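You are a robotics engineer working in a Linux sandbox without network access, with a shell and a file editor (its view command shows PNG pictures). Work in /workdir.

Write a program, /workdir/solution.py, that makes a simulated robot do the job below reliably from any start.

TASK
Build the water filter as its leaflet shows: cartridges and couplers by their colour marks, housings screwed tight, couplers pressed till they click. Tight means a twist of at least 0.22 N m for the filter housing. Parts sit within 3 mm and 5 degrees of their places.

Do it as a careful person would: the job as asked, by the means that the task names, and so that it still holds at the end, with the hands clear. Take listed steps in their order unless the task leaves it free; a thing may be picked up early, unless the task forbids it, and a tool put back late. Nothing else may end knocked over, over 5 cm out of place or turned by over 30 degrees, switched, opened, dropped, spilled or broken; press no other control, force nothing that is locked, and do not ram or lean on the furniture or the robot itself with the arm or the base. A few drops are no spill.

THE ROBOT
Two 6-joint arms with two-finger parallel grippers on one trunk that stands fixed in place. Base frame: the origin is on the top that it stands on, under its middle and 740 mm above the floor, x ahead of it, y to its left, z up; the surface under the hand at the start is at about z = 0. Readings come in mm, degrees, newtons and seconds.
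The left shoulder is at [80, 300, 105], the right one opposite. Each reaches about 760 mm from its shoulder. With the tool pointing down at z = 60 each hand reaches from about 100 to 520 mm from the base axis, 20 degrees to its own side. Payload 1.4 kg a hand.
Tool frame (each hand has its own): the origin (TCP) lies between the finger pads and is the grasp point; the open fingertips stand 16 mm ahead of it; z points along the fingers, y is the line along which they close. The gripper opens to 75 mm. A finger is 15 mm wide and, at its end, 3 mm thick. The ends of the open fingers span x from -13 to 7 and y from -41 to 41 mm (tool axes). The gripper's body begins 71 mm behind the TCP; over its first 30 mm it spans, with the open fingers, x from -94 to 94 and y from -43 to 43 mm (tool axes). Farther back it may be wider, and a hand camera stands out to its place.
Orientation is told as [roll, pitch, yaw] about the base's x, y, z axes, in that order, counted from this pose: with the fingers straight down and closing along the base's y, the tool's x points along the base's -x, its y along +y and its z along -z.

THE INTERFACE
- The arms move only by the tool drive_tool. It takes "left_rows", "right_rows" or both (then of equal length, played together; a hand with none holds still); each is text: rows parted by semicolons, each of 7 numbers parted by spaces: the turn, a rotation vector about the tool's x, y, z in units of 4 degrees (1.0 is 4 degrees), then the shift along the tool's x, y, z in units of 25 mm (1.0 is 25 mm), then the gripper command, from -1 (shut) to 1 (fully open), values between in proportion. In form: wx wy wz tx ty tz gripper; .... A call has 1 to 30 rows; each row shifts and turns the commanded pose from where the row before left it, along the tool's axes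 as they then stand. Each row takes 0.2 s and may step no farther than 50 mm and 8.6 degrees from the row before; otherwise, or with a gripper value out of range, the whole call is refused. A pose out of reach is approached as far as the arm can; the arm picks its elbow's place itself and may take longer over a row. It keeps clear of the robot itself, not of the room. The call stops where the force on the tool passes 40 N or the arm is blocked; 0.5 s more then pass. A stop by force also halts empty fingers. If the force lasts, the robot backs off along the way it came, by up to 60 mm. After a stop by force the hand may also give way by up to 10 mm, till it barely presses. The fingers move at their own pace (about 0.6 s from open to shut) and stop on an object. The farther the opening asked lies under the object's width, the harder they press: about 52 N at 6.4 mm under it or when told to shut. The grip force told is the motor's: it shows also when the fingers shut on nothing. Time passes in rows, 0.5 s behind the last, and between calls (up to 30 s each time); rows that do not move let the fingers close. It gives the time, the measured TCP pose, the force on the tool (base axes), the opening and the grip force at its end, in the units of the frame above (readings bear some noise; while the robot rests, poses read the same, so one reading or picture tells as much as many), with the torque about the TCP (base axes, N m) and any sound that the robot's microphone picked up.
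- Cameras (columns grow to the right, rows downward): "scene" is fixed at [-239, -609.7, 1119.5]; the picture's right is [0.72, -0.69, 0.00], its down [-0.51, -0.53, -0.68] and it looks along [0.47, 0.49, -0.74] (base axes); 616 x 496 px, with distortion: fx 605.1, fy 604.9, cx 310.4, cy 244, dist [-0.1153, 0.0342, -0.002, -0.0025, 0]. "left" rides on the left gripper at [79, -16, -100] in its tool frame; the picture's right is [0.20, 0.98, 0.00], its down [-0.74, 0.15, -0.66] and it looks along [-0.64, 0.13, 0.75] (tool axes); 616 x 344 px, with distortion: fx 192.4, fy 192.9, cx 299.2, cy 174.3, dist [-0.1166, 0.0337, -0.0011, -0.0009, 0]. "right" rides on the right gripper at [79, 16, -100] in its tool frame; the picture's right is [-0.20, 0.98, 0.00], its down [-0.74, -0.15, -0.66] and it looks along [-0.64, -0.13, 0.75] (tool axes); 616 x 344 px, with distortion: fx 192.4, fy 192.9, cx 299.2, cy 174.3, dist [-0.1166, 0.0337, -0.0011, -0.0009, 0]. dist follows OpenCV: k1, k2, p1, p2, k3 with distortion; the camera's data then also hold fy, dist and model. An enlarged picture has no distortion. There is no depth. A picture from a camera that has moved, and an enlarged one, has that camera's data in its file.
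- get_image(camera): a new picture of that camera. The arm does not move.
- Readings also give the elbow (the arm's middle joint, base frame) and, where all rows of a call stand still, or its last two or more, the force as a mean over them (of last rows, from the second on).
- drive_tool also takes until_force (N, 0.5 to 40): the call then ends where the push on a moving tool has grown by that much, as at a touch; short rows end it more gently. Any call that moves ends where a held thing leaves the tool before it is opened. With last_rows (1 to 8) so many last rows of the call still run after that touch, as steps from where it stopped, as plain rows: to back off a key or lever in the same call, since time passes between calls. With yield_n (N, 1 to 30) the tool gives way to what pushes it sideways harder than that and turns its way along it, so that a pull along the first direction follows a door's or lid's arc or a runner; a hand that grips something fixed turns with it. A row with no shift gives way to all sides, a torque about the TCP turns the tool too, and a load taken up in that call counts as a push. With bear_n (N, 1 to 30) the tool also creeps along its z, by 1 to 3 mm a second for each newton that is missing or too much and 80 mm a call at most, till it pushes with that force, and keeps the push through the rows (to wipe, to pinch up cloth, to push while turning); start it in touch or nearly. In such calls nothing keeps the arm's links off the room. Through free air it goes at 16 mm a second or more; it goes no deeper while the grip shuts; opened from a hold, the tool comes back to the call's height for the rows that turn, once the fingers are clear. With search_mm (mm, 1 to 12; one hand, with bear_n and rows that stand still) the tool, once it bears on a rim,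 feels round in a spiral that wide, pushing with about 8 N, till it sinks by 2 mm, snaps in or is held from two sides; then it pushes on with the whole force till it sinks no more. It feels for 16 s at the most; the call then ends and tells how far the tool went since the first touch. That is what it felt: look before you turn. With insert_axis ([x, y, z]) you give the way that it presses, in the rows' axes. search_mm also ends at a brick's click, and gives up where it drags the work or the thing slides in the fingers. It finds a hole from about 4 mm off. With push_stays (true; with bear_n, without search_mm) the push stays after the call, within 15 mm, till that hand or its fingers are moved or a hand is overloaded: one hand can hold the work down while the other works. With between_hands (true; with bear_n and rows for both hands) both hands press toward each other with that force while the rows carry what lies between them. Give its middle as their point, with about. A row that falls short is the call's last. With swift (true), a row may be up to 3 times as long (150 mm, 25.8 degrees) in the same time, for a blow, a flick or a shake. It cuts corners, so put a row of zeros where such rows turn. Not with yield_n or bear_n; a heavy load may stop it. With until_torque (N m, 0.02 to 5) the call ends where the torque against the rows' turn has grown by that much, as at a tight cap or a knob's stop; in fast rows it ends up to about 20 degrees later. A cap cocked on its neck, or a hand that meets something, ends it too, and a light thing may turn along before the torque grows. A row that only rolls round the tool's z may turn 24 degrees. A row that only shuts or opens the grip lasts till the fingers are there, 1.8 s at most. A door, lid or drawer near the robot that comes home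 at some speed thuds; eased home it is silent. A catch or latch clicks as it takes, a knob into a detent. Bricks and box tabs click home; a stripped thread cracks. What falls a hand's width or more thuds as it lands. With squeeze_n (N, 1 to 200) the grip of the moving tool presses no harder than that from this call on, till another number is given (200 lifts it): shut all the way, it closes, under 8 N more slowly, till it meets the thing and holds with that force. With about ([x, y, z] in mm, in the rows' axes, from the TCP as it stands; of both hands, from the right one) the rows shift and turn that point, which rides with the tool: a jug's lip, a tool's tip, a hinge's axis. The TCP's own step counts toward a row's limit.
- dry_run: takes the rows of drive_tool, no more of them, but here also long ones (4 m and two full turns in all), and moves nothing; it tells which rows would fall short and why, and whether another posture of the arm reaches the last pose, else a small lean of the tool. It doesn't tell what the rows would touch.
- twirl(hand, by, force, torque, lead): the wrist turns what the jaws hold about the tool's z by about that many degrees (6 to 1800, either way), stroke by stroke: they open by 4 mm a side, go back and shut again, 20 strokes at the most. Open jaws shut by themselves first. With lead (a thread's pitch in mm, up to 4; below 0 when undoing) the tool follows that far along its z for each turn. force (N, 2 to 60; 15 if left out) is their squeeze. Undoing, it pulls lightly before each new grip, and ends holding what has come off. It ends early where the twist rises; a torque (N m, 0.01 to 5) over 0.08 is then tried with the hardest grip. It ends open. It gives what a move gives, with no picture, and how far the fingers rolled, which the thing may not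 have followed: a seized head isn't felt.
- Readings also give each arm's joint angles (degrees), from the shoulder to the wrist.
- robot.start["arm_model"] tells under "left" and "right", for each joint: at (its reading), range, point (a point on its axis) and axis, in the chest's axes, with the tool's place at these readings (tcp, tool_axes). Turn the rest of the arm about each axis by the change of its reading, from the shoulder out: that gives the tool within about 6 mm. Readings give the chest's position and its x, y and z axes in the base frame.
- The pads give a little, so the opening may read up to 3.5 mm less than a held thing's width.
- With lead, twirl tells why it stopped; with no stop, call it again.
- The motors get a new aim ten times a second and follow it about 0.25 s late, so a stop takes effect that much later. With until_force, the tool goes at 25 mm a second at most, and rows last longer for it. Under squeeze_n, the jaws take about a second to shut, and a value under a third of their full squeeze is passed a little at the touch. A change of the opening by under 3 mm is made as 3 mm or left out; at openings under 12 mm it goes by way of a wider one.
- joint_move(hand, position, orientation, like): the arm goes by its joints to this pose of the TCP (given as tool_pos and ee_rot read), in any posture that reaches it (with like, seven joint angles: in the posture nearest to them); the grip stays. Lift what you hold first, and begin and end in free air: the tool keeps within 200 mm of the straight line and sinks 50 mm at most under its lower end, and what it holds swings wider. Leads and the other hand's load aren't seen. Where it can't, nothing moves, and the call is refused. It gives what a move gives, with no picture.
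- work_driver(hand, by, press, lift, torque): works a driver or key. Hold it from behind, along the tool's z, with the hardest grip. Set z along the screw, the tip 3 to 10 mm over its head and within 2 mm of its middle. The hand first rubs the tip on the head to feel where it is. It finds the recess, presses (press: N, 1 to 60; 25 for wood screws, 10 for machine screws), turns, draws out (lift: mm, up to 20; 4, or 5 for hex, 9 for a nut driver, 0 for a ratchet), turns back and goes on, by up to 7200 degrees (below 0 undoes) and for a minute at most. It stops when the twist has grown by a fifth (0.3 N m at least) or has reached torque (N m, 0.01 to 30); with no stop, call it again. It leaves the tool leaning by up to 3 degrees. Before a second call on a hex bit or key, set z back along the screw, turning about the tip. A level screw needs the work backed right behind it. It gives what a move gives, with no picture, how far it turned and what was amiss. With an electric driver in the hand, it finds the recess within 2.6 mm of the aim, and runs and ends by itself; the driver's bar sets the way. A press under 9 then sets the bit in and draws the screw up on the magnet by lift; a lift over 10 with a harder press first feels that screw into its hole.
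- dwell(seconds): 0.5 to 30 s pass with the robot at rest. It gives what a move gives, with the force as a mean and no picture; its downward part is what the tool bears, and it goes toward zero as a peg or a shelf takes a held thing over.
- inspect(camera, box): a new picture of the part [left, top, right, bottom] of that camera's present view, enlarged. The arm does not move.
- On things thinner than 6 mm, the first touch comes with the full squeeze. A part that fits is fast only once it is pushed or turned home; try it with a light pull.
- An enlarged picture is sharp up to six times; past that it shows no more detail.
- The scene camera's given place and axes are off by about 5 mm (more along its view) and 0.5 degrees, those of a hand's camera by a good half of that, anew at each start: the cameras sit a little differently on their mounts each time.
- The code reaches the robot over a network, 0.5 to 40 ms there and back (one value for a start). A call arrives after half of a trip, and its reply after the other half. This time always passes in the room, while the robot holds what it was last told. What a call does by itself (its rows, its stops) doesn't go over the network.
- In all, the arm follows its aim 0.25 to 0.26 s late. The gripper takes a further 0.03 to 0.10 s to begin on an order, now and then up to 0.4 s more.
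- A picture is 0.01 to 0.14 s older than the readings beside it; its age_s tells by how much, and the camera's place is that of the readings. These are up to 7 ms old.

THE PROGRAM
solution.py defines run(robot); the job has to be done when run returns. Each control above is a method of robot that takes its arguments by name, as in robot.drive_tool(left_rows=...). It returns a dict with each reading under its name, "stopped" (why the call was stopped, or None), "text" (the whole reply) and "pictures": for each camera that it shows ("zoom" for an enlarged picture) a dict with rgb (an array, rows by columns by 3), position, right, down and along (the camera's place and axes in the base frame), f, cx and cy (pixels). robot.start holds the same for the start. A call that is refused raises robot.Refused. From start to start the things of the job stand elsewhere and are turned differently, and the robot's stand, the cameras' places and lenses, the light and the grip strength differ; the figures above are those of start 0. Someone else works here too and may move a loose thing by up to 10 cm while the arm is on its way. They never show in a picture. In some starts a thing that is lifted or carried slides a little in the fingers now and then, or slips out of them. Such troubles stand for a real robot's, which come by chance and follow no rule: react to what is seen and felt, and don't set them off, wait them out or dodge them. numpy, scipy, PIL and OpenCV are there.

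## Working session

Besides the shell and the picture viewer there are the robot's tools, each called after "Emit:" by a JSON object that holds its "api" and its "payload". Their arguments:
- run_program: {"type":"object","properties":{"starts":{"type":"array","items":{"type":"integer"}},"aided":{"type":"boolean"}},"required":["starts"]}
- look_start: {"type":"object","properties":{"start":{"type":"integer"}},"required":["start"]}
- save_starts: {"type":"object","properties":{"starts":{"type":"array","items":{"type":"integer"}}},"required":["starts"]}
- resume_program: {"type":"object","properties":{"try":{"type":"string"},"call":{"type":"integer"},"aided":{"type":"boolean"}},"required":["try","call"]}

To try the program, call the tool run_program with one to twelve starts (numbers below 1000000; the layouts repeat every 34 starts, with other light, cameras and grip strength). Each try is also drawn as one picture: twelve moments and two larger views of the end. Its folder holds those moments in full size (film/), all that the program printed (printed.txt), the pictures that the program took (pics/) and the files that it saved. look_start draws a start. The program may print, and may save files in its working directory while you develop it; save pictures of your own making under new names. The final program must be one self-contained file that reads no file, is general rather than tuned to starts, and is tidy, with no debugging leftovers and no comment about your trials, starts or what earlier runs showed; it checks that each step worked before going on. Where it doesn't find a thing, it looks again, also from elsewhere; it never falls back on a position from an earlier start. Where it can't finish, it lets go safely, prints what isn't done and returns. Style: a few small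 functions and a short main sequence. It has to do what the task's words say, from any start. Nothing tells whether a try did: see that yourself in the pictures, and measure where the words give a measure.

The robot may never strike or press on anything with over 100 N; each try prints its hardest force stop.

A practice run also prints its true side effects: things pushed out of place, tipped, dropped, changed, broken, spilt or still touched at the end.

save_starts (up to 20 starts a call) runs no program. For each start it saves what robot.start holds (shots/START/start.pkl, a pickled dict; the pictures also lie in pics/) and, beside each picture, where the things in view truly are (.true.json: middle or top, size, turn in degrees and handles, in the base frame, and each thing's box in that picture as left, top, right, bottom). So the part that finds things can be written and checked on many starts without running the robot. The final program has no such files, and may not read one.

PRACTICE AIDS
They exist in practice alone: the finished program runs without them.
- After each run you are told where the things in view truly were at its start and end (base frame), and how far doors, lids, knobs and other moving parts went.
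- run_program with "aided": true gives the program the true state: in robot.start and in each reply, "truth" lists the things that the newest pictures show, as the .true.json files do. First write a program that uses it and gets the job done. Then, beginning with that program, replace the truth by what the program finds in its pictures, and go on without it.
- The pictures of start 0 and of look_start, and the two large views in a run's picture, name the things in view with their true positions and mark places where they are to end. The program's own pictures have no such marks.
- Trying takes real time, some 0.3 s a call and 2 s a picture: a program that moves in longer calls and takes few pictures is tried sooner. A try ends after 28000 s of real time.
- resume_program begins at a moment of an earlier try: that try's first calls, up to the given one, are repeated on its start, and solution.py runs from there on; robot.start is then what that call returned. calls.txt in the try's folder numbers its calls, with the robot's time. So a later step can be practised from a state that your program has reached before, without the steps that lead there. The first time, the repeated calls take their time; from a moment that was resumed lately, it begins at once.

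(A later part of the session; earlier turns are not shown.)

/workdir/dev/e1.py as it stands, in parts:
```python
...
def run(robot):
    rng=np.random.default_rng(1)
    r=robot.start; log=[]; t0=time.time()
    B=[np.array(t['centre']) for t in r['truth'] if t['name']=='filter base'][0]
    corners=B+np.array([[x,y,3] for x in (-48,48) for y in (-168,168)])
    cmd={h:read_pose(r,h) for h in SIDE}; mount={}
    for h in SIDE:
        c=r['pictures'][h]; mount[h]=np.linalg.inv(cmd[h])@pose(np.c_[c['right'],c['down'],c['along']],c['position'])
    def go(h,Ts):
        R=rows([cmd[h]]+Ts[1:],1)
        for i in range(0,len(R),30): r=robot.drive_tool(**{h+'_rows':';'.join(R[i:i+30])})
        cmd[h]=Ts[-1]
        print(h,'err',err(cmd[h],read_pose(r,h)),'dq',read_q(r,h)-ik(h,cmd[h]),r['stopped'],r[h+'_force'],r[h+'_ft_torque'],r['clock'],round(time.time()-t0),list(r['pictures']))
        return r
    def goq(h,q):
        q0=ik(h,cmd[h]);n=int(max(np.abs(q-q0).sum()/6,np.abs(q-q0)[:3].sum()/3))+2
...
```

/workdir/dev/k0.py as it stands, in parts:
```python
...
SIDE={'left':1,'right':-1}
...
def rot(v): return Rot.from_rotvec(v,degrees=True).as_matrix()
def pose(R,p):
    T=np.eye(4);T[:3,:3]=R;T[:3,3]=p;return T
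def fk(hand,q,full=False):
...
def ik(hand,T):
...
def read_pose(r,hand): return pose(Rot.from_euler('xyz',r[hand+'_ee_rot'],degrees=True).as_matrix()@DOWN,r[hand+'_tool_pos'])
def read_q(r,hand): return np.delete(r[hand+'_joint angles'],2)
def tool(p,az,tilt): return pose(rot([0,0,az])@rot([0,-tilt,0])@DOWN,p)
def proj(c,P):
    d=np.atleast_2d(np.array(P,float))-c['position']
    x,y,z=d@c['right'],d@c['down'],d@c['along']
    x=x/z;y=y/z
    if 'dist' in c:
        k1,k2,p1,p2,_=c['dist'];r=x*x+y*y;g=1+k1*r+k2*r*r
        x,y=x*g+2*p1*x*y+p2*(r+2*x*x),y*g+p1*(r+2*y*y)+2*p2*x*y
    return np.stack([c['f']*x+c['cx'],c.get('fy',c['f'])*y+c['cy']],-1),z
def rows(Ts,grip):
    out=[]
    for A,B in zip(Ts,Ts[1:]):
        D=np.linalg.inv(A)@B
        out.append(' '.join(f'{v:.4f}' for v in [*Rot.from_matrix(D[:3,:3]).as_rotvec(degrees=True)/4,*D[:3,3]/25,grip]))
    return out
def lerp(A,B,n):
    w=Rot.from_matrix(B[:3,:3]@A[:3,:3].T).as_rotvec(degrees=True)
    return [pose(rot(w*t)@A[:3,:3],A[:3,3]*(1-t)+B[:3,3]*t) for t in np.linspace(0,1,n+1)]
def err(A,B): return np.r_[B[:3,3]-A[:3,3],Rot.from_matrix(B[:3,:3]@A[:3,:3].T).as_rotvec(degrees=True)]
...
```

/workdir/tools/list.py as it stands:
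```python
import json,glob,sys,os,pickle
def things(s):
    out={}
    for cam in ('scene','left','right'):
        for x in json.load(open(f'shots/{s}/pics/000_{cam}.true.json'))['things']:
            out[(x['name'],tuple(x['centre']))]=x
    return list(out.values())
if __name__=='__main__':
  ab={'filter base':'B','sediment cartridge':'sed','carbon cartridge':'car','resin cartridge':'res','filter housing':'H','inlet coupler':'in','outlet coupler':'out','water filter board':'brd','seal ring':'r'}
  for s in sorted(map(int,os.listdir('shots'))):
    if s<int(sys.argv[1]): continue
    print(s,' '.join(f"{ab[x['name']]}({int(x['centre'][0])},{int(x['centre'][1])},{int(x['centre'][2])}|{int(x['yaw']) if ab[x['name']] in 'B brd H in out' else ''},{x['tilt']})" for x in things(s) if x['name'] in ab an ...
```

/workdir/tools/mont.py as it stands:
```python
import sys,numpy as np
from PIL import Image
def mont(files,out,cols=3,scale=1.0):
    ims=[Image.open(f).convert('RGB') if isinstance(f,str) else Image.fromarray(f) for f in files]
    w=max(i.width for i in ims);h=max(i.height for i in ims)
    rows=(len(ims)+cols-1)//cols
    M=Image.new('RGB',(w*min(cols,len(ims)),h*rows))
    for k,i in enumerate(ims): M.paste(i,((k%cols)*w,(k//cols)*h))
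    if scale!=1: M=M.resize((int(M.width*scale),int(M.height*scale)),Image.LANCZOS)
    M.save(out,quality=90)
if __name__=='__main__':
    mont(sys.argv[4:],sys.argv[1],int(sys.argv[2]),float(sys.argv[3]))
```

View /workdir/pics/a.jpg

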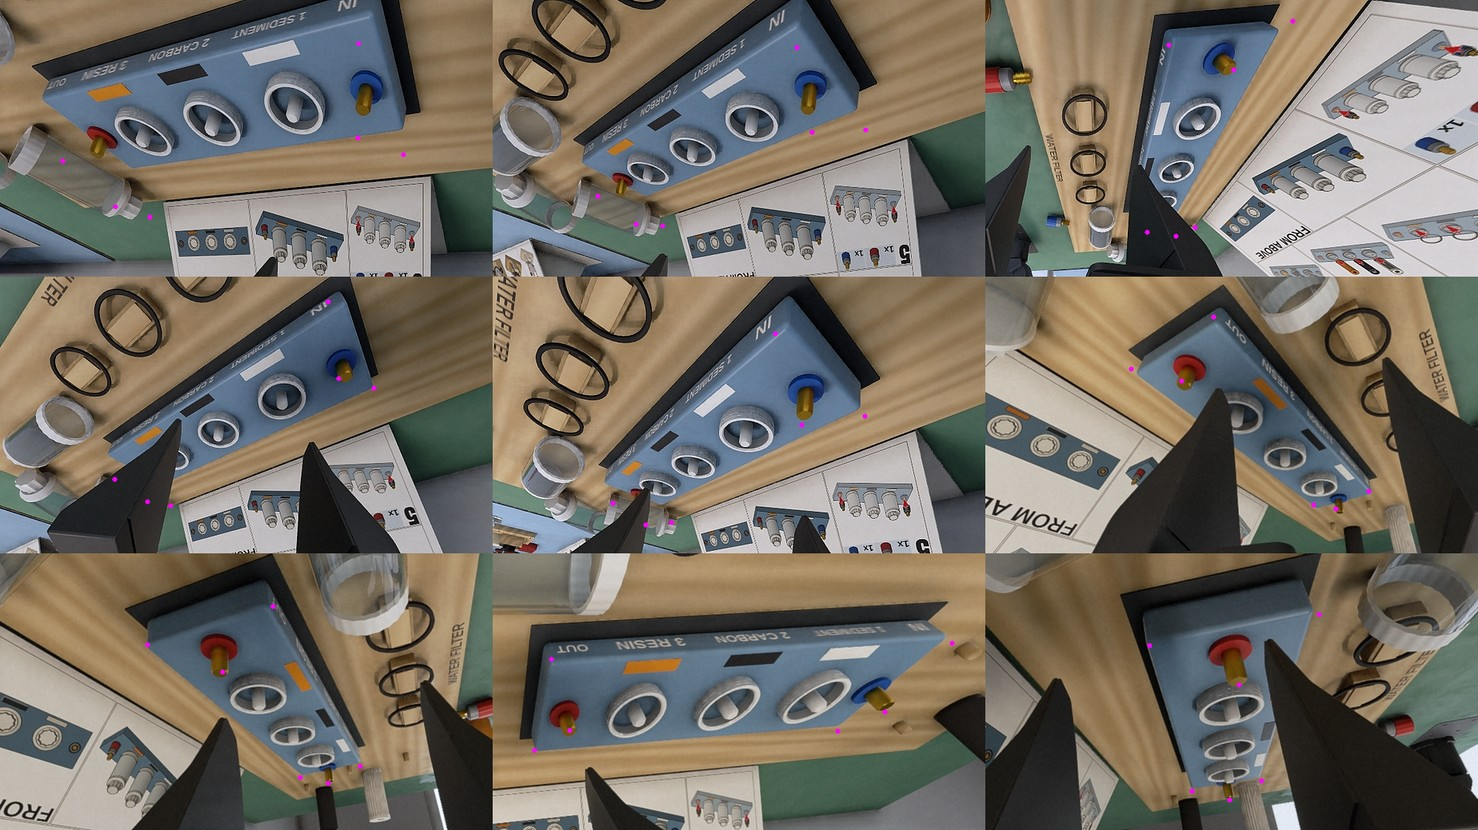

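```bash
cd /workdir; python3 - <<'E'
import sys,pickle,os,json; sys.path+=['dev','tools']
from k0 import *
from mont import mont
from list import things
log=pickle.load(open('runs/005_start3/log.pkl','rb'))
print({k:v for k,v in log[0][3].items() if k!='rgb'})
ss=sorted(map(int,os.listdir('shots')))
ims=[]
for s in ss:
    d=pickle.load(open(f'shots/{s}/start.pkl','rb')); c=d['pictures']['scene']
    b=[t for t in things(s) if t['name']=='water filter board'][0]['centre']
    X,Y=np.meshgrid(np.arange(640,60,-2.5),b[1]+np.arange(500,-500,-2.5),indexing='ij')
    uv=proj(c,np.stack([X,Y,X*0+30],-1).reshape(-1,3))[0].reshape(*X.shape,2).astype('f4')
    im=cv2.remap(c['rgb'],uv,None,cv2.INTER_LINEAR)
    cv2.putText(im,f"{s} {c['position'].astype(int)}",(2,12),0,0.45,(255,255,0))
    ims.append(im)
mont(ims,'pics/a.jpg',5,1)
E
```

```text
{'position': array([222.2, 267.8, 290.3]), 'right': array([ 0.38,  0.92, -0.09]), 'down': array([ 0.33, -0.04,  0.94]), 'along': array([ 0.87, -0.39, -0.31]), 'f': 437.2, 'cx': 466.1, 'cy': 413.5, 'age_s': 0.116}
```

View /workdir/pics/a.jpg

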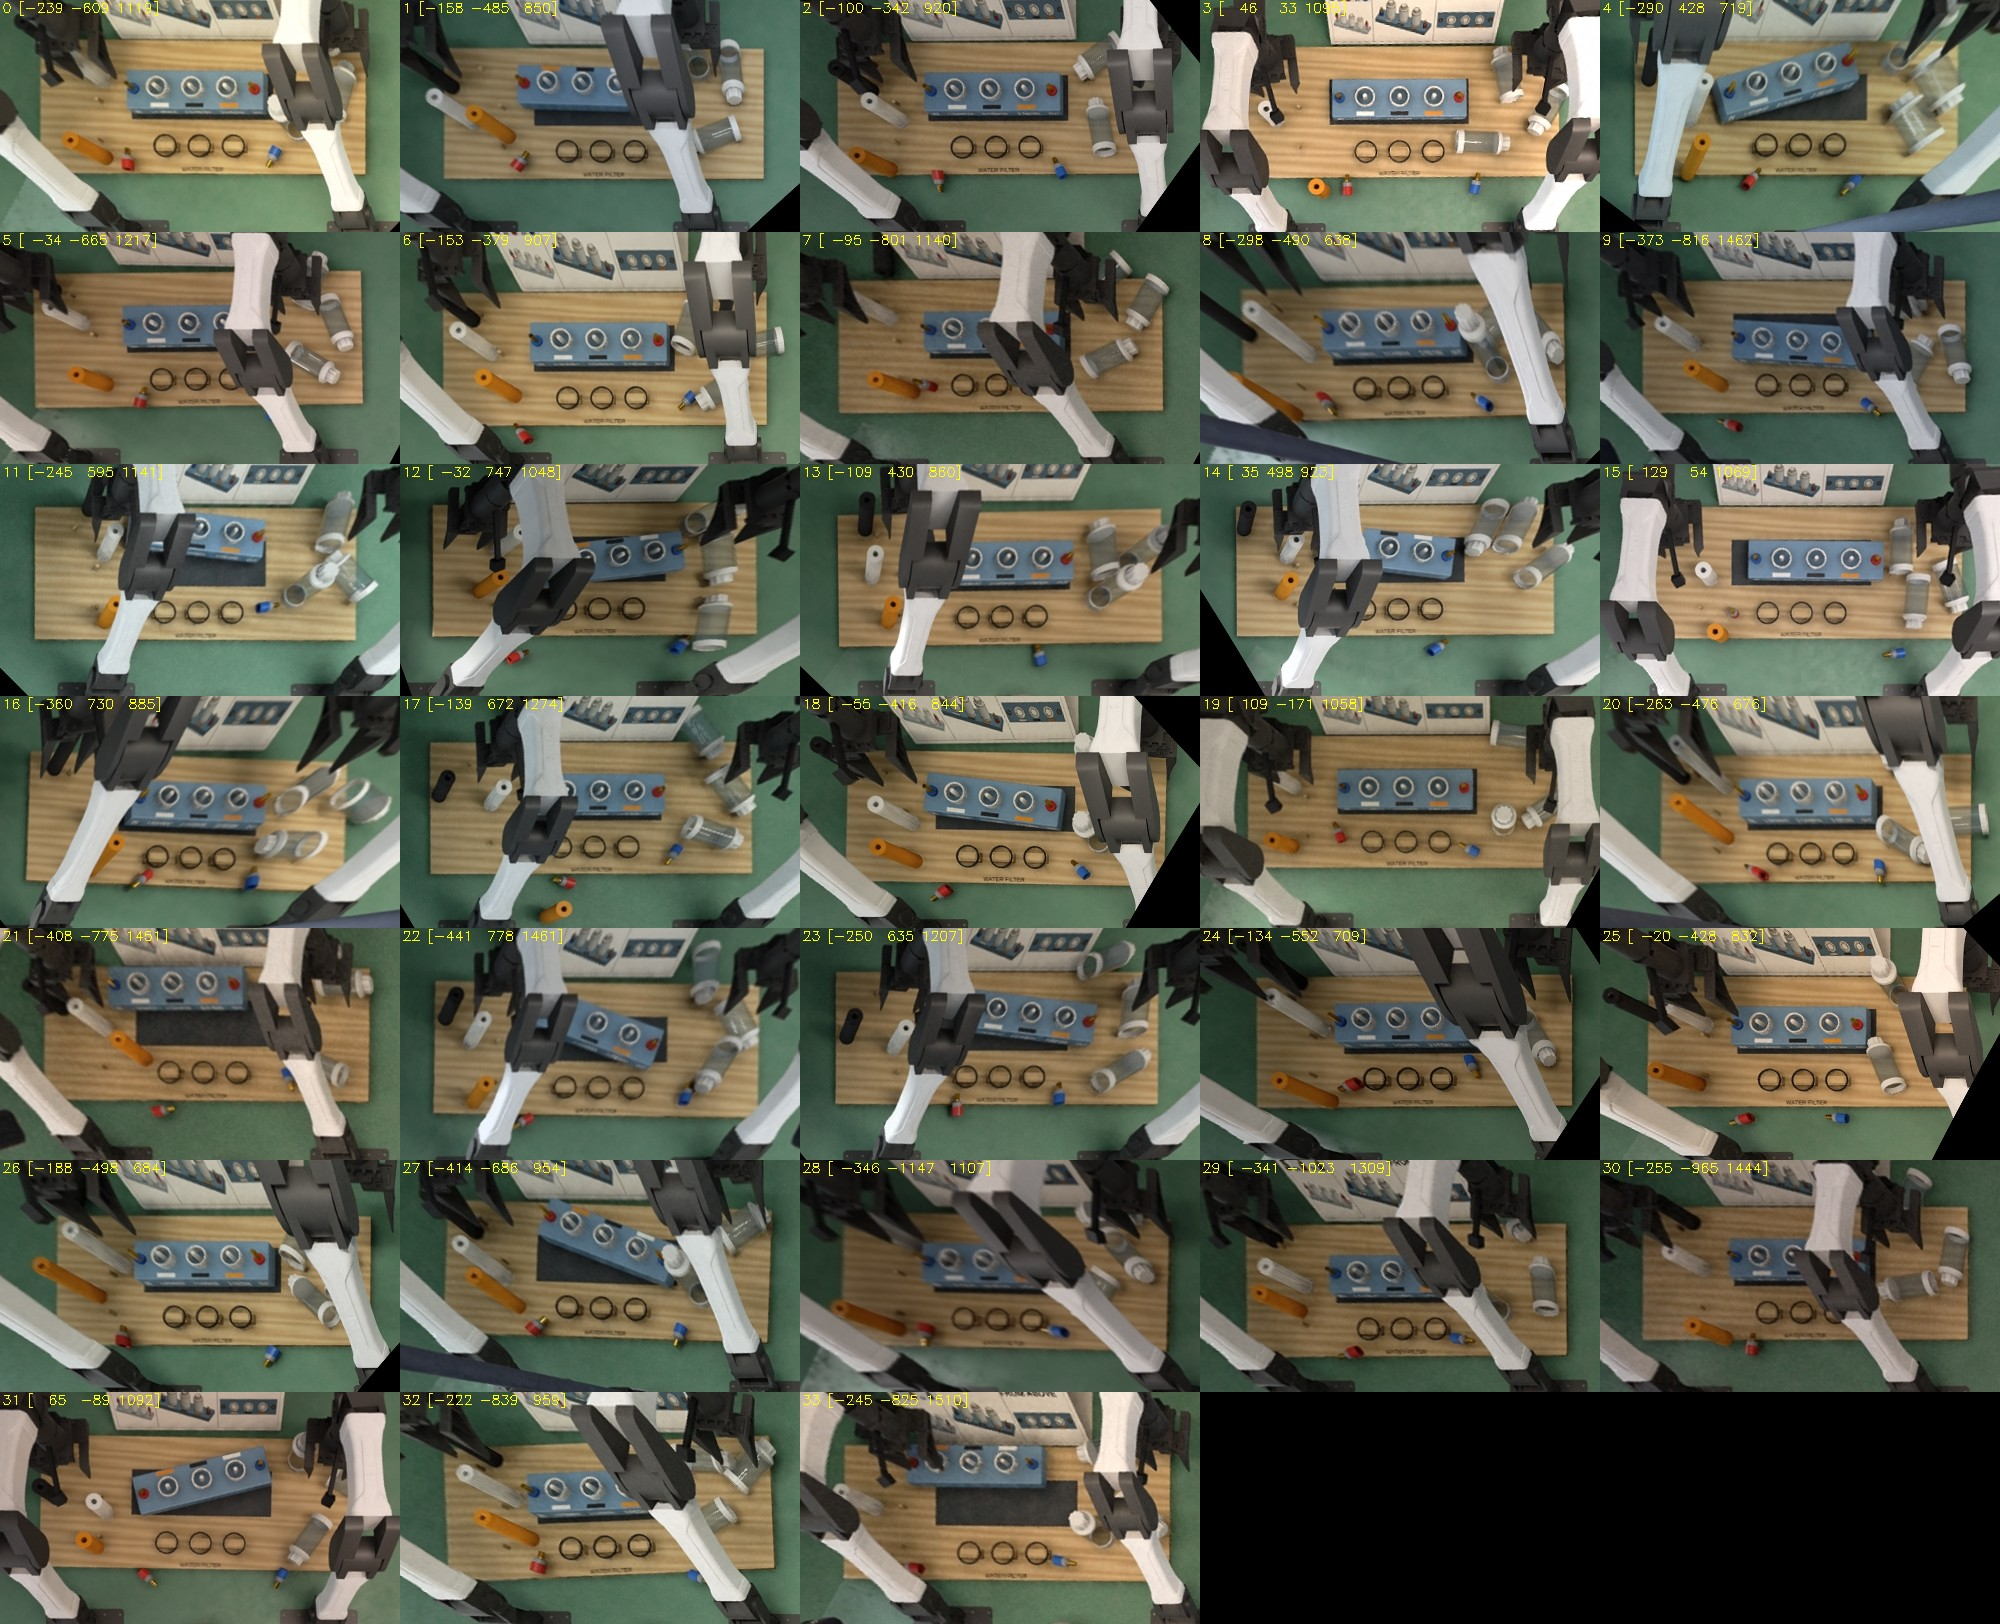

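```bash
cd /workdir
cat > dev/f0.py <<'E'
from k0 import *
from scipy.spatial import ConvexHull
def unit(v): return v/np.linalg.norm(v,axis=-1,keepdims=True)
def ap(T,P): return np.asarray(P)@T[:3,:3].T+T[:3,3]
inv=np.linalg.inv
def nudge(v): return pose(rot(v[3:]),v[:3])
def campose(c): return pose(Rot.from_matrix(np.c_[c['right'],c['down'],c['along']]).as_matrix(),c['position'])
def pix(c,P): return P[...,:2]/P[...,2:]*c['f']+[c['cx'],c['cy']]
def tube_samples(t,eye,n=48):
    """rows: cos, sin, inner(0/1), zfrac ; tangent; outward"""
    x,y,z0,z1,ri,ro,col=t; e=eye-[x,y,0]; out=[]
    a=np.arange(n)*2*np.pi/n; u=np.c_[np.cos(a),np.sin(a),0*a]; tg=np.c_[-u[:,1],u[:,0],0*a]
    for inner,r in ((0,ro),(1,ri)):
        if r<=0: continue
        sg=1-2*inner
        for f,z in ((0,z0),(1,z1)):
            wall=sg*(u@e-r)>0; cap=(e[2]-z)*(2*f-1)>0
            k=wall!=cap
            out.append(np.c_[u[k,:2],np.full(k.sum(),inner),np.full(k.sum(),f),tg[k],sg*u[k]+[0,0,2*f-1]])
    d=np.hypot(*e[:2])
    if d>ro:
        m=int(np.clip((z1-z0)/2,2,24))
        for s in (-1,1):
            b=np.arctan2(e[1],e[0])+s*np.arccos(ro/d)
            out.append([[np.cos(b),np.sin(b),0,f,0,0,1,np.cos(b),np.sin(b),0] for f in (np.arange(m)+.5)/m])
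    return np.vstack(out)
def tube_pts(t,S):
    x,y,z0,z1,ri,ro,col=t; r=ro+(ri-ro)*S[:,2]
    return np.c_[x+r*S[:,0],y+r*S[:,1],z0+(z1-z0)*S[:,3]]
def tube_hides(t,P,eye,g=0.3):
    x,y,z0,z1,ri,ro,col=t; p=P-[x,y,0]; d=eye-P
    ta,tb=(z0+g-p[:,2])/d[:,2],(z1-g-p[:,2])/d[:,2]
    a,b=np.maximum(np.minimum(ta,tb),0),np.minimum(np.maximum(ta,tb),1)
    m=np.clip(-(p[:,:2]*d[:,:2]).sum(1)/(d[:,:2]**2).sum(1),a,b)
    r=lambda t:np.linalg.norm(p[:,:2]+t[:,None]*d[:,:2],axis=1)
    return (a<b)&(r(m)<ro-g)&(np.maximum(r(a),r(b))>ri+g)
def sig(x): return 1/(1+np.exp(-np.clip(x,-30,30)))
def like(col,I):
    L=np.log(I+6.); R,G,B=L[...,0],L[...,1],L[...,2]; V=I.mean(-1)
    if col=='white': return sig((0.2-np.abs(R-B-0.05))/0.05)*sig((V-75)/10)
    if col=='black': return sig((60-V)/7)
    if col=='red': return sig((R-G-0.8)/0.1)*sig((0.5-(G-B))/0.1)
    if col=='blue': return sig((B-R-0.8)/0.1)
    if col in('orange','brass'): return sig((G-B-0.65)/0.1)
    if col=='steel': return sig((B-R-0.15)/0.05)
    return np.ones_like(V)
def edges(img,uv,n,cols,R,loose=False):
    s=np.arange(-R-4,R+5); t=np.c_[-n[:,1],n[:,0]]
    I=sum(cv2.remap(img,(uv[:,None]+n[:,None]*s[:,None]+k*t[:,None]).astype('f4'),None,cv2.INTER_LINEAR,borderMode=cv2.BORDER_REPLICATE) for k in (-1,0,1))/3
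    g=np.zeros(I.shape[:2]); g[:,1:-1]=np.linalg.norm(I[:,2:]-I[:,:-2],axis=2)
    m=np.zeros_like(g)
    for c in set(cols): m[cols==c]=like(c,I[cols==c])
    sc=(g/(g+25))[:,4:-4]*m[:,2:-6]*(1-0.7*m[:,6:-2])*(g[:,4:-4]>=np.maximum(g[:,3:-5],g[:,5:-3]))
    k=(sc*np.exp(-.5*(s[4:-4]/R)**2)).argmax(1); i=np.arange(len(k)); w=sc[i,k]; k=k+4
    a,b,c=g[i,k-1],g[i,k],g[i,k+1]
    return s[k]+np.clip(0.5*(a-c)/(a-2*b+c-1e-6),-.5,.5),w
def line_pts(l,n): return np.array(l[0])+np.outer((np.arange(n)+.5)/n*.8+.1,np.subtract(l[1],l[0]))
class Obs:
    """model() -> (tubes, lines) in model frame; M: model -> camera"""
    def __init__(s,c,M,model):
        tubes,lines=model; eye=inv(M)[:3,3]; s.c=c
        s.S=[tube_samples(t,eye) for t in tubes]
        P=s.pts(model)
        tg=np.vstack([S[:,4:7] for S in s.S]+[np.tile(unit(np.subtract(l[1],l[0])),(l[4],1)) for l in lines]); o=np.vstack([S[:,7:] for S in s.S]+[np.tile(l[2],(l[4],1)) for l in lines])
        cols=np.array([t[6] for t,S in zip(tubes,s.S) for _ in S]+[l[3] for l in lines for _ in range(l[4])])
        uv=pix(c,ap(M,P)); t=unit(pix(c,ap(M,P+.01*tg))-uv); n=np.c_[-t[:,1],t[:,0]]
        n*=np.sign(((pix(c,ap(M,P+.01*o))-uv)*n).sum(1))[:,None]
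        k=(ap(M,P)[:,2]>10)&(uv>3).all(1)&(uv<np.array(c['rgb'].shape[1::-1])-4).all(1)
        for t in tubes: k&=~tube_hides(t,P,eye)
        s.k,s.uv,s.n,s.cols=k,uv[k],n[k],cols[k]
    def pts(s,model): return np.vstack([tube_pts(t,S) for t,S in zip(model[0],s.S)]+[line_pts(l,l[4]) for l in model[1]])
    def match(s,R):
        s.d,s.w=edges(s.c['rgb'].astype('f4'),s.uv,s.n,s.cols,R); s.w=s.w*(s.w>.1); return s
    def res(s,M,model): return ((pix(s.c,ap(M,s.pts(model)[s.k]))-s.uv)*s.n).sum(1)-s.d
    def shift(s,R):
        img=cv2.GaussianBlur(s.c['rgb'].astype('f4'),(0,0),0.7); acc=0
        for c in set(s.cols):
            m=cv2.GaussianBlur(like(c,img),(0,0),2.5); k=s.cols==c
            for ax in (0,1):
                G=np.pad(np.gradient(m,axis=1-ax),R).astype('f4'); K=np.zeros(m.shape,'f4'); u=np.rint(s.uv[k]).astype(int)
                np.add.at(K,(u[:,1],u[:,0]),-s.n[k,ax]); acc=acc+cv2.matchTemplate(G,K,cv2.TM_CCORR)
        j=np.unravel_index(acc.argmax(),acc.shape)
        return np.array(j[::-1])-R,acc.max()
    def draw(s,z=1):
        im=cv2.resize(s.c['rgb'],None,fx=z,fy=z,interpolation=cv2.INTER_CUBIC)
        for u,w in zip(s.uv,getattr(s,'w',np.ones(len(s.uv)))): im[int((u[1]+.5)*z),int((u[0]+.5)*z)]=(0,255,0) if w>0 else (255,0,255)
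        return im
def turn_to(c,u0,u1):
    a,b=(unit(np.r_[(np.array(u)-[c['cx'],c['cy']])/c['f'],1]) for u in (u0,u1))
    return pose(Rot.align_vectors([b],[a])[0].as_matrix(),[0,0,0])
def gn(fun,x,W,prior,scale,it=4):
    for _ in range(it):
        r=fun(x); J=np.array([(fun(x+1e-3*e)-r)/1e-3 for e in np.eye(len(x))]).T
        w=W/(1+(r/scale)**2)**2; H=J.T@(J*w[:,None])+np.diag(1/prior**2)
        x=x-np.linalg.solve(H,J.T@(w*r)+x/prior**2)
    return x,H
def fitpose(c,M,model,Rs=(12,8,5,3,2),prior=(30,30,30,10,10,10)):
    for R in Rs:
        o=Obs(c,M,model).match(R)
        x,H=gn(lambda x:o.res(M@nudge(x),model),np.zeros(6),o.w,np.array(prior,float),R/2)
        M=M@nudge(x)
    return M,Obs(c,M,model).match(2),H
D0=dict(pitch=86,nh=12,nri=21.5,nro=25,sph=20,spr=5.2,end=150,dh=4,dr=13,nih=24,nir=6,ml=22,m0=34,m1=44)
def base_model(D):
    T=[];L=[]
    for k,col in zip((-1,0,1),('white','black','orange')):
        x=k*D['pitch']
        T+=[(x,0,0,D['nh'],D['nri'],D['nro'],'white'),(x,0,0,D['sph'],0,D['spr'],'white')]
        a,b,l=-D['m0'],-D['m1'],D['ml']
        L+=[((x-l,a,.1),(x+l,a,.1),(0,1,0),col,12),((x-l,b,.1),(x+l,b,.1),(0,-1,0),col,12),((x-l,a,.1),(x-l,b,.1),(-1,0,0),col,4),((x+l,a,.1),(x+l,b,.1),(1,0,0),col,4)]
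    for k,col in ((-1,'blue'),(1,'red')):
        T+=[(k*D['end'],0,0,D['dh'],0,D['dr'],col),(k*D['end'],0,D['dh'],D['nih'],0,D['nir'],'brass')]
    if 'rri' in D:
        T+=[(k*85,-130,D['rz0'],D['rz1'],D['rri'],D['rro'],'black') for k in (-1,0,1)]
    return T,L
E
cat > dev/a1.py <<'E'
import sys; sys.path+=['dev','tools']
from f0 import *
from mont import mont
log=pickle.load(open('runs/005_start3/log.pkl','rb'))
B=pose(rot([0,0,-90]),[404,10,41]); D=dict(D0,rz0=-20,rz1=-17,rri=25.2,rro=28.5); model=base_model(D)
ims=[];out=[]
for h,cmd,r,c in log:
    M0=inv(campose(c))@B; best=None
    for roll in (0,-6,6):
        M=pose(rot(unit(M0[:3,3])*roll),[0,0,0])@M0
        for R in (110,20):
            o=Obs(c,M,model); d,sc=o.shift(R); u=o.uv.mean(0); M=turn_to(c,u,u+d)@M
        M,o,H=fitpose(c,M,model,(20,14,10,7,5,3,2)); q=(o.w*(abs(o.d)<1)).sum()
        if best is None or q>best[0]: best=q,M,o
        if q/len(o.w)>.35: break
    q,M,o=best
    print(h[0],round(q/len(o.w),2),err(campose(c),B@inv(M)),read_q(r,h).round())
    ims.append(o.draw()); out.append((q/len(o.w),M))
pickle.dump(out,open('dev/a1.pkl','wb'))
mont(ims[::9],'pics/a.jpg',3,1)
E
time python3 dev/a1.py | sed 's/  */ /g'
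```

```text
l 0.51 [-15.29 -6.49 11.94 -3.1 -2.07 5.71] [ 14. -10. 88. 72. 81. -16.]
l 0.48 [-18.4 -12.43 2.49 -3.72 -1.76 5.13] [48. 12. 74. 75. 92. 9.]
l 0.51 [-13.81 -11.97 9.95 -2.96 -1.88 5.3 ] [25. 4. 79. 75. 90. -2.]
l 0.42 [-17.93 -11.31 3.28 -3.08 -2.23 5.76] [40. 6. 89. 68. 90. -0.]
l 0.5 [-16.25 -6.35 5.42 -2.3 -3.38 5.34] [ 10. 11. 70. 81. 84. -22.]
l 0.49 [-16.52 -1.91 6.69 -2.37 -1.48 5.46] [ 12. -1. 93. 63. 72. -33.]
l 0.5 [-14.51 -0.47 5.72 -2.59 -1.62 4.32] [ 3. -20. 96. 75. 62. -43.]
l 0.43 [-15.46 -9.32 2.04 -2.98 -2.33 5.17] [35. 4. 92. 72. 89. -1.]
l 0.43 [-19.53 -6.99 3.9 -2.28 -2.52 6.13] [ 26. 9. 81. 78. 82. -38.]
l 0.44 [-17.34 5.75 7.44 -0.82 -2.42 6.14] [ 8. 9. 88. 82. 71. -93.]
l 0.5 [-11.96 5.32 4.79 -0.69 -1.72 4.43] [ 7. 5. 90. 82. 64. -84.]
l 0.51 [-15.17 0.05 5.59 -2.37 -1.04 4.13] [ 18. -6. 95. 65. 66. -38.]
l 0.41 [-19.86 0.78 4.99 -2.83 -1.94 6.56] [ 39. -2. 98. 80. 83. -72.]
l 0.53 [-14.95 -15.46 8.93 -4.28 -1.43 4.38] [ 48. 12. 67. 78. 108. 34.]
l 0.52 [-18.48 -2.62 5.55 -2.28 -1.83 5.77] [ 16. 16. 67. 79. 72. -49.]
l 0.54 [-14.85 -3.32 3.95 -2.64 -2.18 4.88] [ 17. 3. 78. 80. 76. -36.]
l 0.51 [-11.08 -15.35 10.21 -3.93 -1.96 5.16] [ 42. 6. 82. 75. 103. 40.]
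l 0.5 [-12.61 -16.49 7.2 -3.44 -1.71 6.23] [46. 14. 72. 80. 97. 25.]
l 0.43 [-20.45 -12.68 2.66 -2.34 -3.01 6.66] [ 35. 18. 72. 82. 89. -17.]
l 0.49 [-11.53 -8.66 5.94 -1.44 -3.16 5.06] [16. 18. 73. 83. 89. -7.]
l 0.49 [-11.83 -9.27 7.87 -1.69 -2.51 5.71] [ 15. 10. 74. 83. 88. -10.]
l 0.47 [-16.26 -10.78 9.05 -4.68 -0.37 3.96] [ 45. -10. 114. 39. 103. 16.]
l 0.53 [-19.14 -9.55 0.99 -2.81 -2.64 5.86] [ 37. 1. 88. 80. 86. -25.]
l 0.47 [-18.14 -0.52 3.8 -1.73 -2.81 5.79] [ 24. 15. 80. 82. 82. -62.]
l 0.48 [-16.54 -2.15 6.35 -2.09 -1.1 4.53] [ 17. -7. 103. 59. 67. -41.]
l 0.49 [-13.5 -5.61 9.95 -2.85 -2.28 4.06] [ 10. -16. 101. 68. 81. -15.]
r 0.44 [ 0.48 -3.08 -0.11 0.2 0.9 -0.55] [ 22. -4. 100. 82. 64. -88.]
r 0.37 [-0.49 -2.11 -1.62 0.3 1.21 0.23] [ 30. 2. 97. 79. 72. -82.]
r 0.5 [ 3.71 -1.54 -1.18 0.05 0.91 1.45] [ 20. 2. 96. 67. 66. -54.]
r 0.44 [ 1.74 -8.36 0.73 0.25 0.53 1.26] [28. 14. 84. 61. 90. 0.]
r 0.43 [ 4.92 -2.01 -1.25 -0.02 1.16 -0.28] [ 36. 2. 95. 75. 86. -35.]
r 0.51 [ 2.11 -8.02 2.04 -0.99 1.02 1.18] [ 48. 23. 65. 73. 106. 38.]
r 0.47 [ 1.41 -1.46 -0.44 0.08 0.98 0.42] [ 19. -8. 104. 55. 67. -34.]
r 0.36 [ 1.26 0.23 -1.31 0.76 0.82 0.04] [ 11. 16. 86. 73. 65. -80.]
r 0.59 [-4.58 -6.08 -5.27 0.51 -1.14 0.67] [-15. -13. 112. 79. 35. 89.]
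r 0.48 [-6.43 -8.95 -4.81 0.48 -0.61 -0.27] [ 10. -8. 105. 66. 38. 112.]
r 0.5 [-0.36 -0.76 -2.33 1.03 1.36 -0.78] [ 11. -3. 98. 77. 63. -72.]
r 0.52 [ 6.23 -0.58 -2.31 1.05 0.79 1.23] [ 9. -15. 108. 78. 68. -67.]
r 0.41 [ 2.09 -4.04 -1.16 -0.67 0.12 0.34] [45. 23. 73. 67. 93. 10.]
r 0.46 [ 1.6 -3.65 0.27 -0.04 0.32 0.76] [33. 16. 77. 76. 93. 10.]
r 0.47 [ 0.32 -7.06 0.84 -1.15 1.2 0.93] [ 44. -8. 103. 48. 108. 22.]
r 0.58 [-5.36 -5.4 -2.5 0.29 -0.42 0.17] [-12. 2. 100. 62. 49. 111.]
r 0.48 [ 0.59 -4.05 3.45 0.99 1.09 -0.66] [17. -9. 96. 70. 90. 5.]
r 0.4 [ 1.24 -0.23 -1.8 0.59 1.09 -0.29] [ 14. 13. 88. 70. 77. -60.]
r 0.38 [ 0.65 -1.06 -0.17 0.61 0.53 -0.04] [ 3. 14. 89. 78. 64. -97.]
r 0.46 [ 0.84 -6.5 -1.04 0.18 0.48 1.01] [26. 2. 72. 81. 87. -6.]
r 0.44 [ 2.54 -8.45 1.43 0.16 0.4 1.2 ] [37. 4. 88. 81. 96. 46.]
r 0.51 [ 3.93 -5.18 0.62 -0.9 0.94 0.36] [ 56. 34. 47. 79. 109. 44.]
r 0.33 [ 0.24 0.32 -2.52 0.61 1.32 -0.33] [ 8. 27. 73. 79. 66. -84.]
r 0.52 [ 4.13 -3.23 -0.54 -0.07 0.91 0.83] [ 33. -17. 95. 79. 69. -40.]
r 0.45 [ 1.19 -2.82 -0.45 0.13 1.08 0.7 ] [ 20. -4. 113. 47. 61. -49.]
r 0.4 [ 3.95 -6.83 -1.52 -0.5 0.83 1.43] [ 36. -14. 119. 38. 84. -7.]
real	0m21.550s
user	0m20.488s
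sys	0m1.155s
```

```bash
cd /workdir; cat > dev/a2.py <<'E'
import sys; sys.path+=['dev','tools']
from f0 import *
from mont import mont
log=pickle.load(open('runs/005_start3/log.pkl','rb')); Ms=[m for q,m in pickle.load(open('dev/a1.pkl','rb'))]
D=dict(D0,rz0=-20,rz1=-17,rri=25.2,rro=28.5); keys=list(D)
for R in (5,4,3,2,2,2):
    model=base_model(D); pm=[base_model(dict(D,**{k:D[k]+1e-3})) for k in keys]
    HH=np.eye(len(keys))*.1; gg=np.zeros(len(keys)); rms=[]
    for i,(h,cmd,r,c) in enumerate(log):
        Ms[i],o,H=fitpose(c,Ms[i],model,(R,)); o.match(R); M=Ms[i]
        r0=o.res(M,model); w=o.w/(1+(r0/(R/2))**2)**2
        Jp=np.array([(o.res(M@nudge(1e-3*e),model)-r0)/1e-3 for e in np.eye(6)]).T
        Jd=np.array([(o.res(M,m)-r0)/1e-3 for m in pm]).T
        A=np.c_[Jd,r0]; A=A-Jp@np.linalg.solve(Jp.T@(Jp*w[:,None]),Jp.T@(A*w[:,None]))
        HH+=A[:,:-1].T@(A[:,:-1]*w[:,None]); gg+=A[:,:-1].T@(w*A[:,-1]); rms.append(np.sqrt((w*r0**2).sum()/w.sum()))
    for k,d in zip(keys,np.linalg.solve(HH,gg)): D[k]=round(float(D[k]-d),2)
print(D,np.mean(rms))
pickle.dump(Ms,open('dev/a2.pkl','wb'))
E
python3 dev/a2.py
cat > dev/a3.py <<'E'
import sys; sys.path+=['dev','tools']
from f0 import *
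from scipy.optimize import least_squares
log=pickle.load(open('runs/005_start3/log.pkl','rb')); Ms=pickle.load(open('dev/a2.pkl','rb'))
B=pose(rot([0,0,-90]),[404,10,41])
for hand in SIDE:
    data=[(read_pose(r,h),ik(h,read_pose(r,h)),ik(h,cmd),campose(c),B@inv(M)) for (h,cmd,r,c),M in zip(log,Ms) if h==hand]
    def res(x,use):
        x=x.reshape(-1,6)*np.array(use)[:,None]; out=[]
        for T,q,qc,C,Ct in data:
            s=np.clip((qc-q)/[.3,.6,.6,.6,.6,.6],-1,1)
            P=nudge(x[4])@fk(hand,q+x[0]+x[2]*s+x[3]*(q-[25,5,90,70,85,0])/57)@nudge(x[1])@inv(T)@C
            out.append(err(P,Ct)*[1,1,1,4,4,4])
        return np.r_[np.ravel(out),x.ravel()*.05]
    for use in ([1,0,0,0,0],[1,1,0,0,0],[1,1,1,0,0],[1,1,1,1,0],[1,1,1,1,1]):
        s=least_squares(res,np.zeros(30),args=(use,))
        print(hand,use,'rms',s.fun[:-30].reshape(-1,6).std(0)/[1,1,1,4,4,4])
        if sum(use)>2: print(s.x.reshape(-1,6)[:sum(use)])
E
python3 dev/a3.py
```

```text
{'pitch': 85.1, 'nh': 11.59, 'nri': 21.01, 'nro': 24.31, 'sph': 18.32, 'spr': 5.45, 'end': 148.15, 'dh': 3.55, 'dr': 12.96, 'nih': 22.56, 'nir': 5.73, 'ml': 22.08, 'm0': 33.9, 'm1': 44.01, 'rz0': -19.54, 'rz1': -17.24, 'rri': 25.0, 'rro': 28.52} 0.2282349328698627
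left [1, 0, 0, 0, 0] rms [2.36 4.32 2.35 0.45 0.41 0.53]
left [1, 1, 0, 0, 0] rms [1.23 2.48 2.59 0.3  0.23 0.54]
left [1, 1, 1, 0, 0] rms [1.17 2.41 2.06 0.27 0.21 0.3 ]
[[  0.6   -2.21   2.87  -4.    -0.08   3.93]
 [  3.09  -2.25 -11.54  -0.73  -0.09  -2.2 ]
 [ -0.04   0.15  -0.12  -0.18  -0.23  -0.47]]
left [1, 1, 1, 1, 0] rms [1.02 2.02 1.52 0.22 0.21 0.42]
[[  0.51  -2.47   2.84  -3.63   0.06   4.03]
 [  1.61  -2.47 -10.15  -0.54  -0.22  -2.12]
 [ -0.17   0.07  -0.08  -0.1   -0.21  -0.47]
 [  1.18   0.3   -1.42  -1.81  -0.13   0.2 ]]
left [1, 1, 1, 1, 1] rms [0.57 0.42 0.54 0.12 0.12 0.2 ]
[[ 2.06  0.86  0.05 -3.67 -0.79  2.81]
 [ 0.86 -0.37 -8.62 -0.42 -0.11 -2.53]
 [-0.21 -0.09 -0.05 -0.12 -0.26 -0.47]
 [-0.44 -0.05 -0.21 -0.39 -0.77 -0.05]
 [-0.79  0.41 -1.53  0.29 -0.79  2.55]]
right [1, 0, 0, 0, 0] rms [2.16 2.92 1.9  0.32 0.39 0.61]
right [1, 1, 0, 0, 0] rms [1.03 1.61 0.96 0.27 0.28 0.62]
right [1, 1, 1, 0, 0] rms [0.91 0.83 0.84 0.19 0.17 0.29]
[[-0.43  0.52  0.31  0.28 -0.49 -0.81]
 [-3.4  -1.16 -1.21 -0.32 -0.19  0.08]
 [-0.3  -0.1  -0.09 -0.2  -0.19 -0.6 ]]
right [1, 1, 1, 1, 0] rms [0.93 0.85 0.83 0.18 0.16 0.26]
[[-0.39  0.51  0.26  0.33 -0.42 -0.85]
 [-3.38 -1.25 -0.89 -0.33 -0.19  0.12]
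 [-0.37 -0.09 -0.09 -0.2  -0.24 -0.58]
 [ 0.36 -0.02  0.   -0.    0.26 -0.06]]
right [1, 1, 1, 1, 1] rms [0.7  0.59 0.5  0.11 0.16 0.24]
[[-1.39  0.58  0.08  1.25 -0.83 -0.6 ]
 [-3.76 -0.93 -1.64 -0.36 -0.22  0.11]
 [-0.35 -0.12 -0.11 -0.14 -0.25 -0.57]
 [ 0.26  0.26  0.06 -0.24 -0.28 -0.06]
 [ 0.95 -1.64 -6.67 -0.04 -0.97  1.11]]
```

```bash
cd /workdir
cat > dev/e2.py <<'E'
def run(robot):
    rng=np.random.default_rng(1)
    r=robot.start; log=[]; steps=[]
    cmd={h:read_pose(r,h) for h in SIDE}
    def go(h,Ts,g=1,**k):
        R=rows([cmd[h]]+Ts[1:],g)
        for i in range(0,len(R),30): r=robot.drive_tool(**{h+'_rows':';'.join(R[i:i+30])},**k)
        cmd[h]=Ts[-1]
        steps.append((h,cmd[h],{k:v for k,v in r.items() if k not in('pictures','truth')}))
        return r
    def goq(h,q,g=1):
        q0=ik(h,cmd[h]);n=int(max(np.abs(q-q0).sum()/6,np.abs(q-q0)[:3].sum()/3))+2
        return go(h,[fk(h,q0+(q-q0)*t) for t in np.linspace(0,1,n+1)],g)
    park=np.array([-10,-10,85,70,90,0.])
    for h in SIDE:
        r=go(h,lerp(cmd[h],tool(cmd[h][:3,3]+[0,0,110],0,22),6))
        goq(h,park)
    h='right'; sc=robot.start['pictures']['scene']
    p=np.array([300,60,330.]); v=sc['position']-p; v/=np.linalg.norm(v)
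    z=np.array([0.3,1,0]); z=z-v*(z@v); z/=np.linalg.norm(z)
    for x in (np.cross(v,z),-v,-np.cross(v,z)):
        T=pose(np.c_[x,np.cross(z,x),z],p+[60,60,0]); q=ik(h,T); print(q)
        if q is None: continue
        for g in (1,-1):
            r=goq(h,q,g); T1=read_pose(r,h)
            for c,w in (([0,0,-35],62),([-20,0,-130],140)):
                u=proj(sc,(T1@[*c,1])[:3])[0][0]
                if g<0 and w>100: continue
                c=robot.inspect(camera='scene',box=[int(a) for a in np.clip([u[0]-w*1.1,u[1]-w,u[0]+w*1.1,u[1]+w],0,[616,496]*2)])['pictures']['zoom']
                log.append((T1,c))
    goq(h,park)
    T=tool([330,-100,150],35,20)
    for g in (1,0,-.6,-1):
        r=goq(h,ik(h,T),g); print(r[h+'_opening'])
        log.append((read_pose(r,h),robot.inspect(camera=h,box=[190,120,410,240])['pictures']['zoom']))
    for i in range(70):
        q=ik(h,T)+rng.uniform(-2.2,2.2,6)*[.5,1,1,1,1,1]
        go(h,lerp(cmd[h],fk(h,q),2))
        if i%5==0: go(h,[cmd[h]]*6)
    for i in range(8):
        q=ik(h,T)+rng.uniform(-3,3,6)
        go(h,[cmd[h]]+[fk(h,q+a*np.array([.5,1,1,1,1,1])) for k in range(12) for a in [(-1)**k*(2.0-k*.13)]*2]+[fk(h,q)])
    r=robot.joint_move(hand=h,position=list(T[:3,3]),orientation=[0,-20,35]); cmd[h]=T; print(err(T,read_pose(r,h)),r['text'][:300])
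    for i in range(20):
        q=ik(h,T)+rng.uniform(-2.2,2.2,6)*[.5,1,1,1,1,1]*(i>0)
        go(h,lerp(cmd[h],fk(h,q),2))
    pickle.dump((log,steps),open('log.pkl','wb'))
E
cat dev/k0.py dev/e2.py > solution.py
```

```text
(no output)
```

Emit:
{"api": "run_program", "payload": {"starts": [3], "aided": true}}

```text
start 3: the program crashed; ended at 146 s after 115 calls; force stops 0; side effects: none; picture: runs/006_start3/film.png
truly, at the start (base frame, mm): filter base middle [404.0, 10.0, 38.0], turned -90.0 degrees; seal ring middle [274.0, 95.0, 23.0], turned -90.0 degrees; sediment cartridge middle [359.0, 323.0, 57.0], turned -74.0 degrees; seal ring middle [274.0, 10.0, 23.0], turned -90.0 degrees; carbon cartridge middle [469.0, 375.0, 57.0], turned 55.0 degrees; seal ring middle [274.0, -75.0, 23.0], turned -90.0 degrees; resin cartridge middle [177.0, 208.0, 48.0], turned -174.0 degrees; filter housing middle [462.0, -257.0, 38.0], turned 85.0 degrees; filter housing middle [372.0, -357.0, 38.0], turned 68.0 degrees; filter housing middle [292.0, -197.0, 38.0], turned -14.0 degrees; inlet coupler middle [194.0, -185.0, 14.0], turned -113.0 degrees; outlet coupler middle [192.0, 143.0, 14.0], turned 170.0 degrees; water filter board middle [379.0, 10.0, 12.0], turned -90.0 degrees; water filter leaflet middle [651.0, -26.0, 133.0], turned -90.0 degrees
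truly, at the end (base frame, mm): filter base middle [404.0, 10.0, 38.0], turned -90.0 degrees; seal ring middle [274.0, 95.0, 23.0], turned -90.0 degrees; sediment cartridge middle [359.0, 323.0, 57.0], turned -74.0 degrees; seal ring middle [274.0, 10.0, 23.0], turned -90.0 degrees; carbon cartridge middle [469.0, 375.0, 57.0], turned 55.0 degrees; seal ring middle [274.0, -75.0, 23.0], turned -90.0 degrees; resin cartridge middle [177.0, 208.0, 48.0], turned -174.0 degrees; filter housing middle [462.0, -257.0, 38.0], turned 85.0 degrees; filter housing middle [372.0, -357.0, 38.0], turned 68.0 degrees; filter housing middle [292.0, -197.0, 38.0], turned -14.0 degrees; inlet coupler middle [194.0, -185.0, 14.0], turned -113.0 degrees; outlet coupler middle [192.0, 143.0, 14.0], turned 170.0 degrees; water filter board middle [379.0, 10.0, 12.0], turned -90.0 degrees; water filter leaflet middle [651.0, -26.0, 133.0], turned -90.0 degrees
[ 39.75  10.53 105.01 -33.72  54.67  77.58]
[ 46.65   2.6  107.09 -27.28  61.51 -13.54]
[  51.34    3.57  118.7   -39.57   66.16 -104.21]
74.9
38.0
15.1
0.0
Traceback (most recent call last):
  File "solution.py", line 99, in run
    go(h,[cmd[h]]+[fk(h,q+a*np.array([.5,1,1,1,1,1])) for k in range(12) for a in [(-1)**k*(2.0-k*.13)]*2]+[fk(h,q)])
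    ~~^^^^^^^^^^^^^^^^^^^^^^^^^^^^^^^^^^^^^^^^^^^^^^^^^^^^^^^^^^^^^^^^^^^^^^^^^^^^^^^^^^^^^^^^^^^^^^^^^^^^^^^^^^^^^^^
  File "solution.py", line 64, in go
    for i in range(0,len(R),30): r=robot.drive_tool(**{h+'_rows':';'.join(R[i:i+30])},**k)
                                   ~~~~~~~~~~~~~~~~^^^^^^^^^^^^^^^^^^^^^^^^^^^^^^^^^^^^^^^
Refused: row 3 steps farther than a row can; nothing moved
```

```bash
cd /workdir; cat > dev/a4.py <<'E'
import sys,glob; sys.path+=['dev','tools']
from f0 import *
from mont import mont
log,steps=pickle.load(open('runs/006_start3/log.pkl','rb'))
ims=[]
for T,c in log[:-4]:
    e=inv(T)@[*c['position'],1]; ax=1 if abs(e[0])>abs(e[1]) else 0
    big=c['f']<1500; s=.6 if big else .25
    Z,U=np.meshgrid(np.arange(600)*s+(-320 if big else -120),(np.arange(500)-250)*s*(1 if big else 1.5))
    P=np.zeros((*Z.shape,3));P[...,2]=Z;P[...,ax]=U
    im=cv2.remap(c['rgb'],proj(c,ap(T,P.reshape(-1,3)))[0].reshape(*Z.shape,2).astype('f4'),None,1)
    im=(255*(im/255)**.6).astype('u1')
    st=40 if big else 20
    for z in range(-320,41,st):
        j=np.abs(Z[0]-z).argmin(); im[::3,j]=(255,255,0); cv2.putText(im,str(z),(j,12),0,.4,(255,0,0))
    for u in range(-160,161,st):
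        j=np.abs(U[:,0]-u).argmin(); im[j,::3]=(255,255,0); cv2.putText(im,'xy'[ax]+str(u),(0,j),0,.4,(255,0,0))
    ims.append(im)
mont(ims[:6],'pics/a.jpg',3,1)
E
python3 dev/a4.py
```

```text
Traceback (most recent call last):
  File "/workdir/dev/a4.py", line 4, in <module>
    log,steps=pickle.load(open('runs/006_start3/log.pkl','rb'))
                          ~~~~^^^^^^^^^^^^^^^^^^^^^^^^^^^^^^^^
FileNotFoundError: [Errno 2] No such file or directory: 'runs/006_start3/log.pkl'
```

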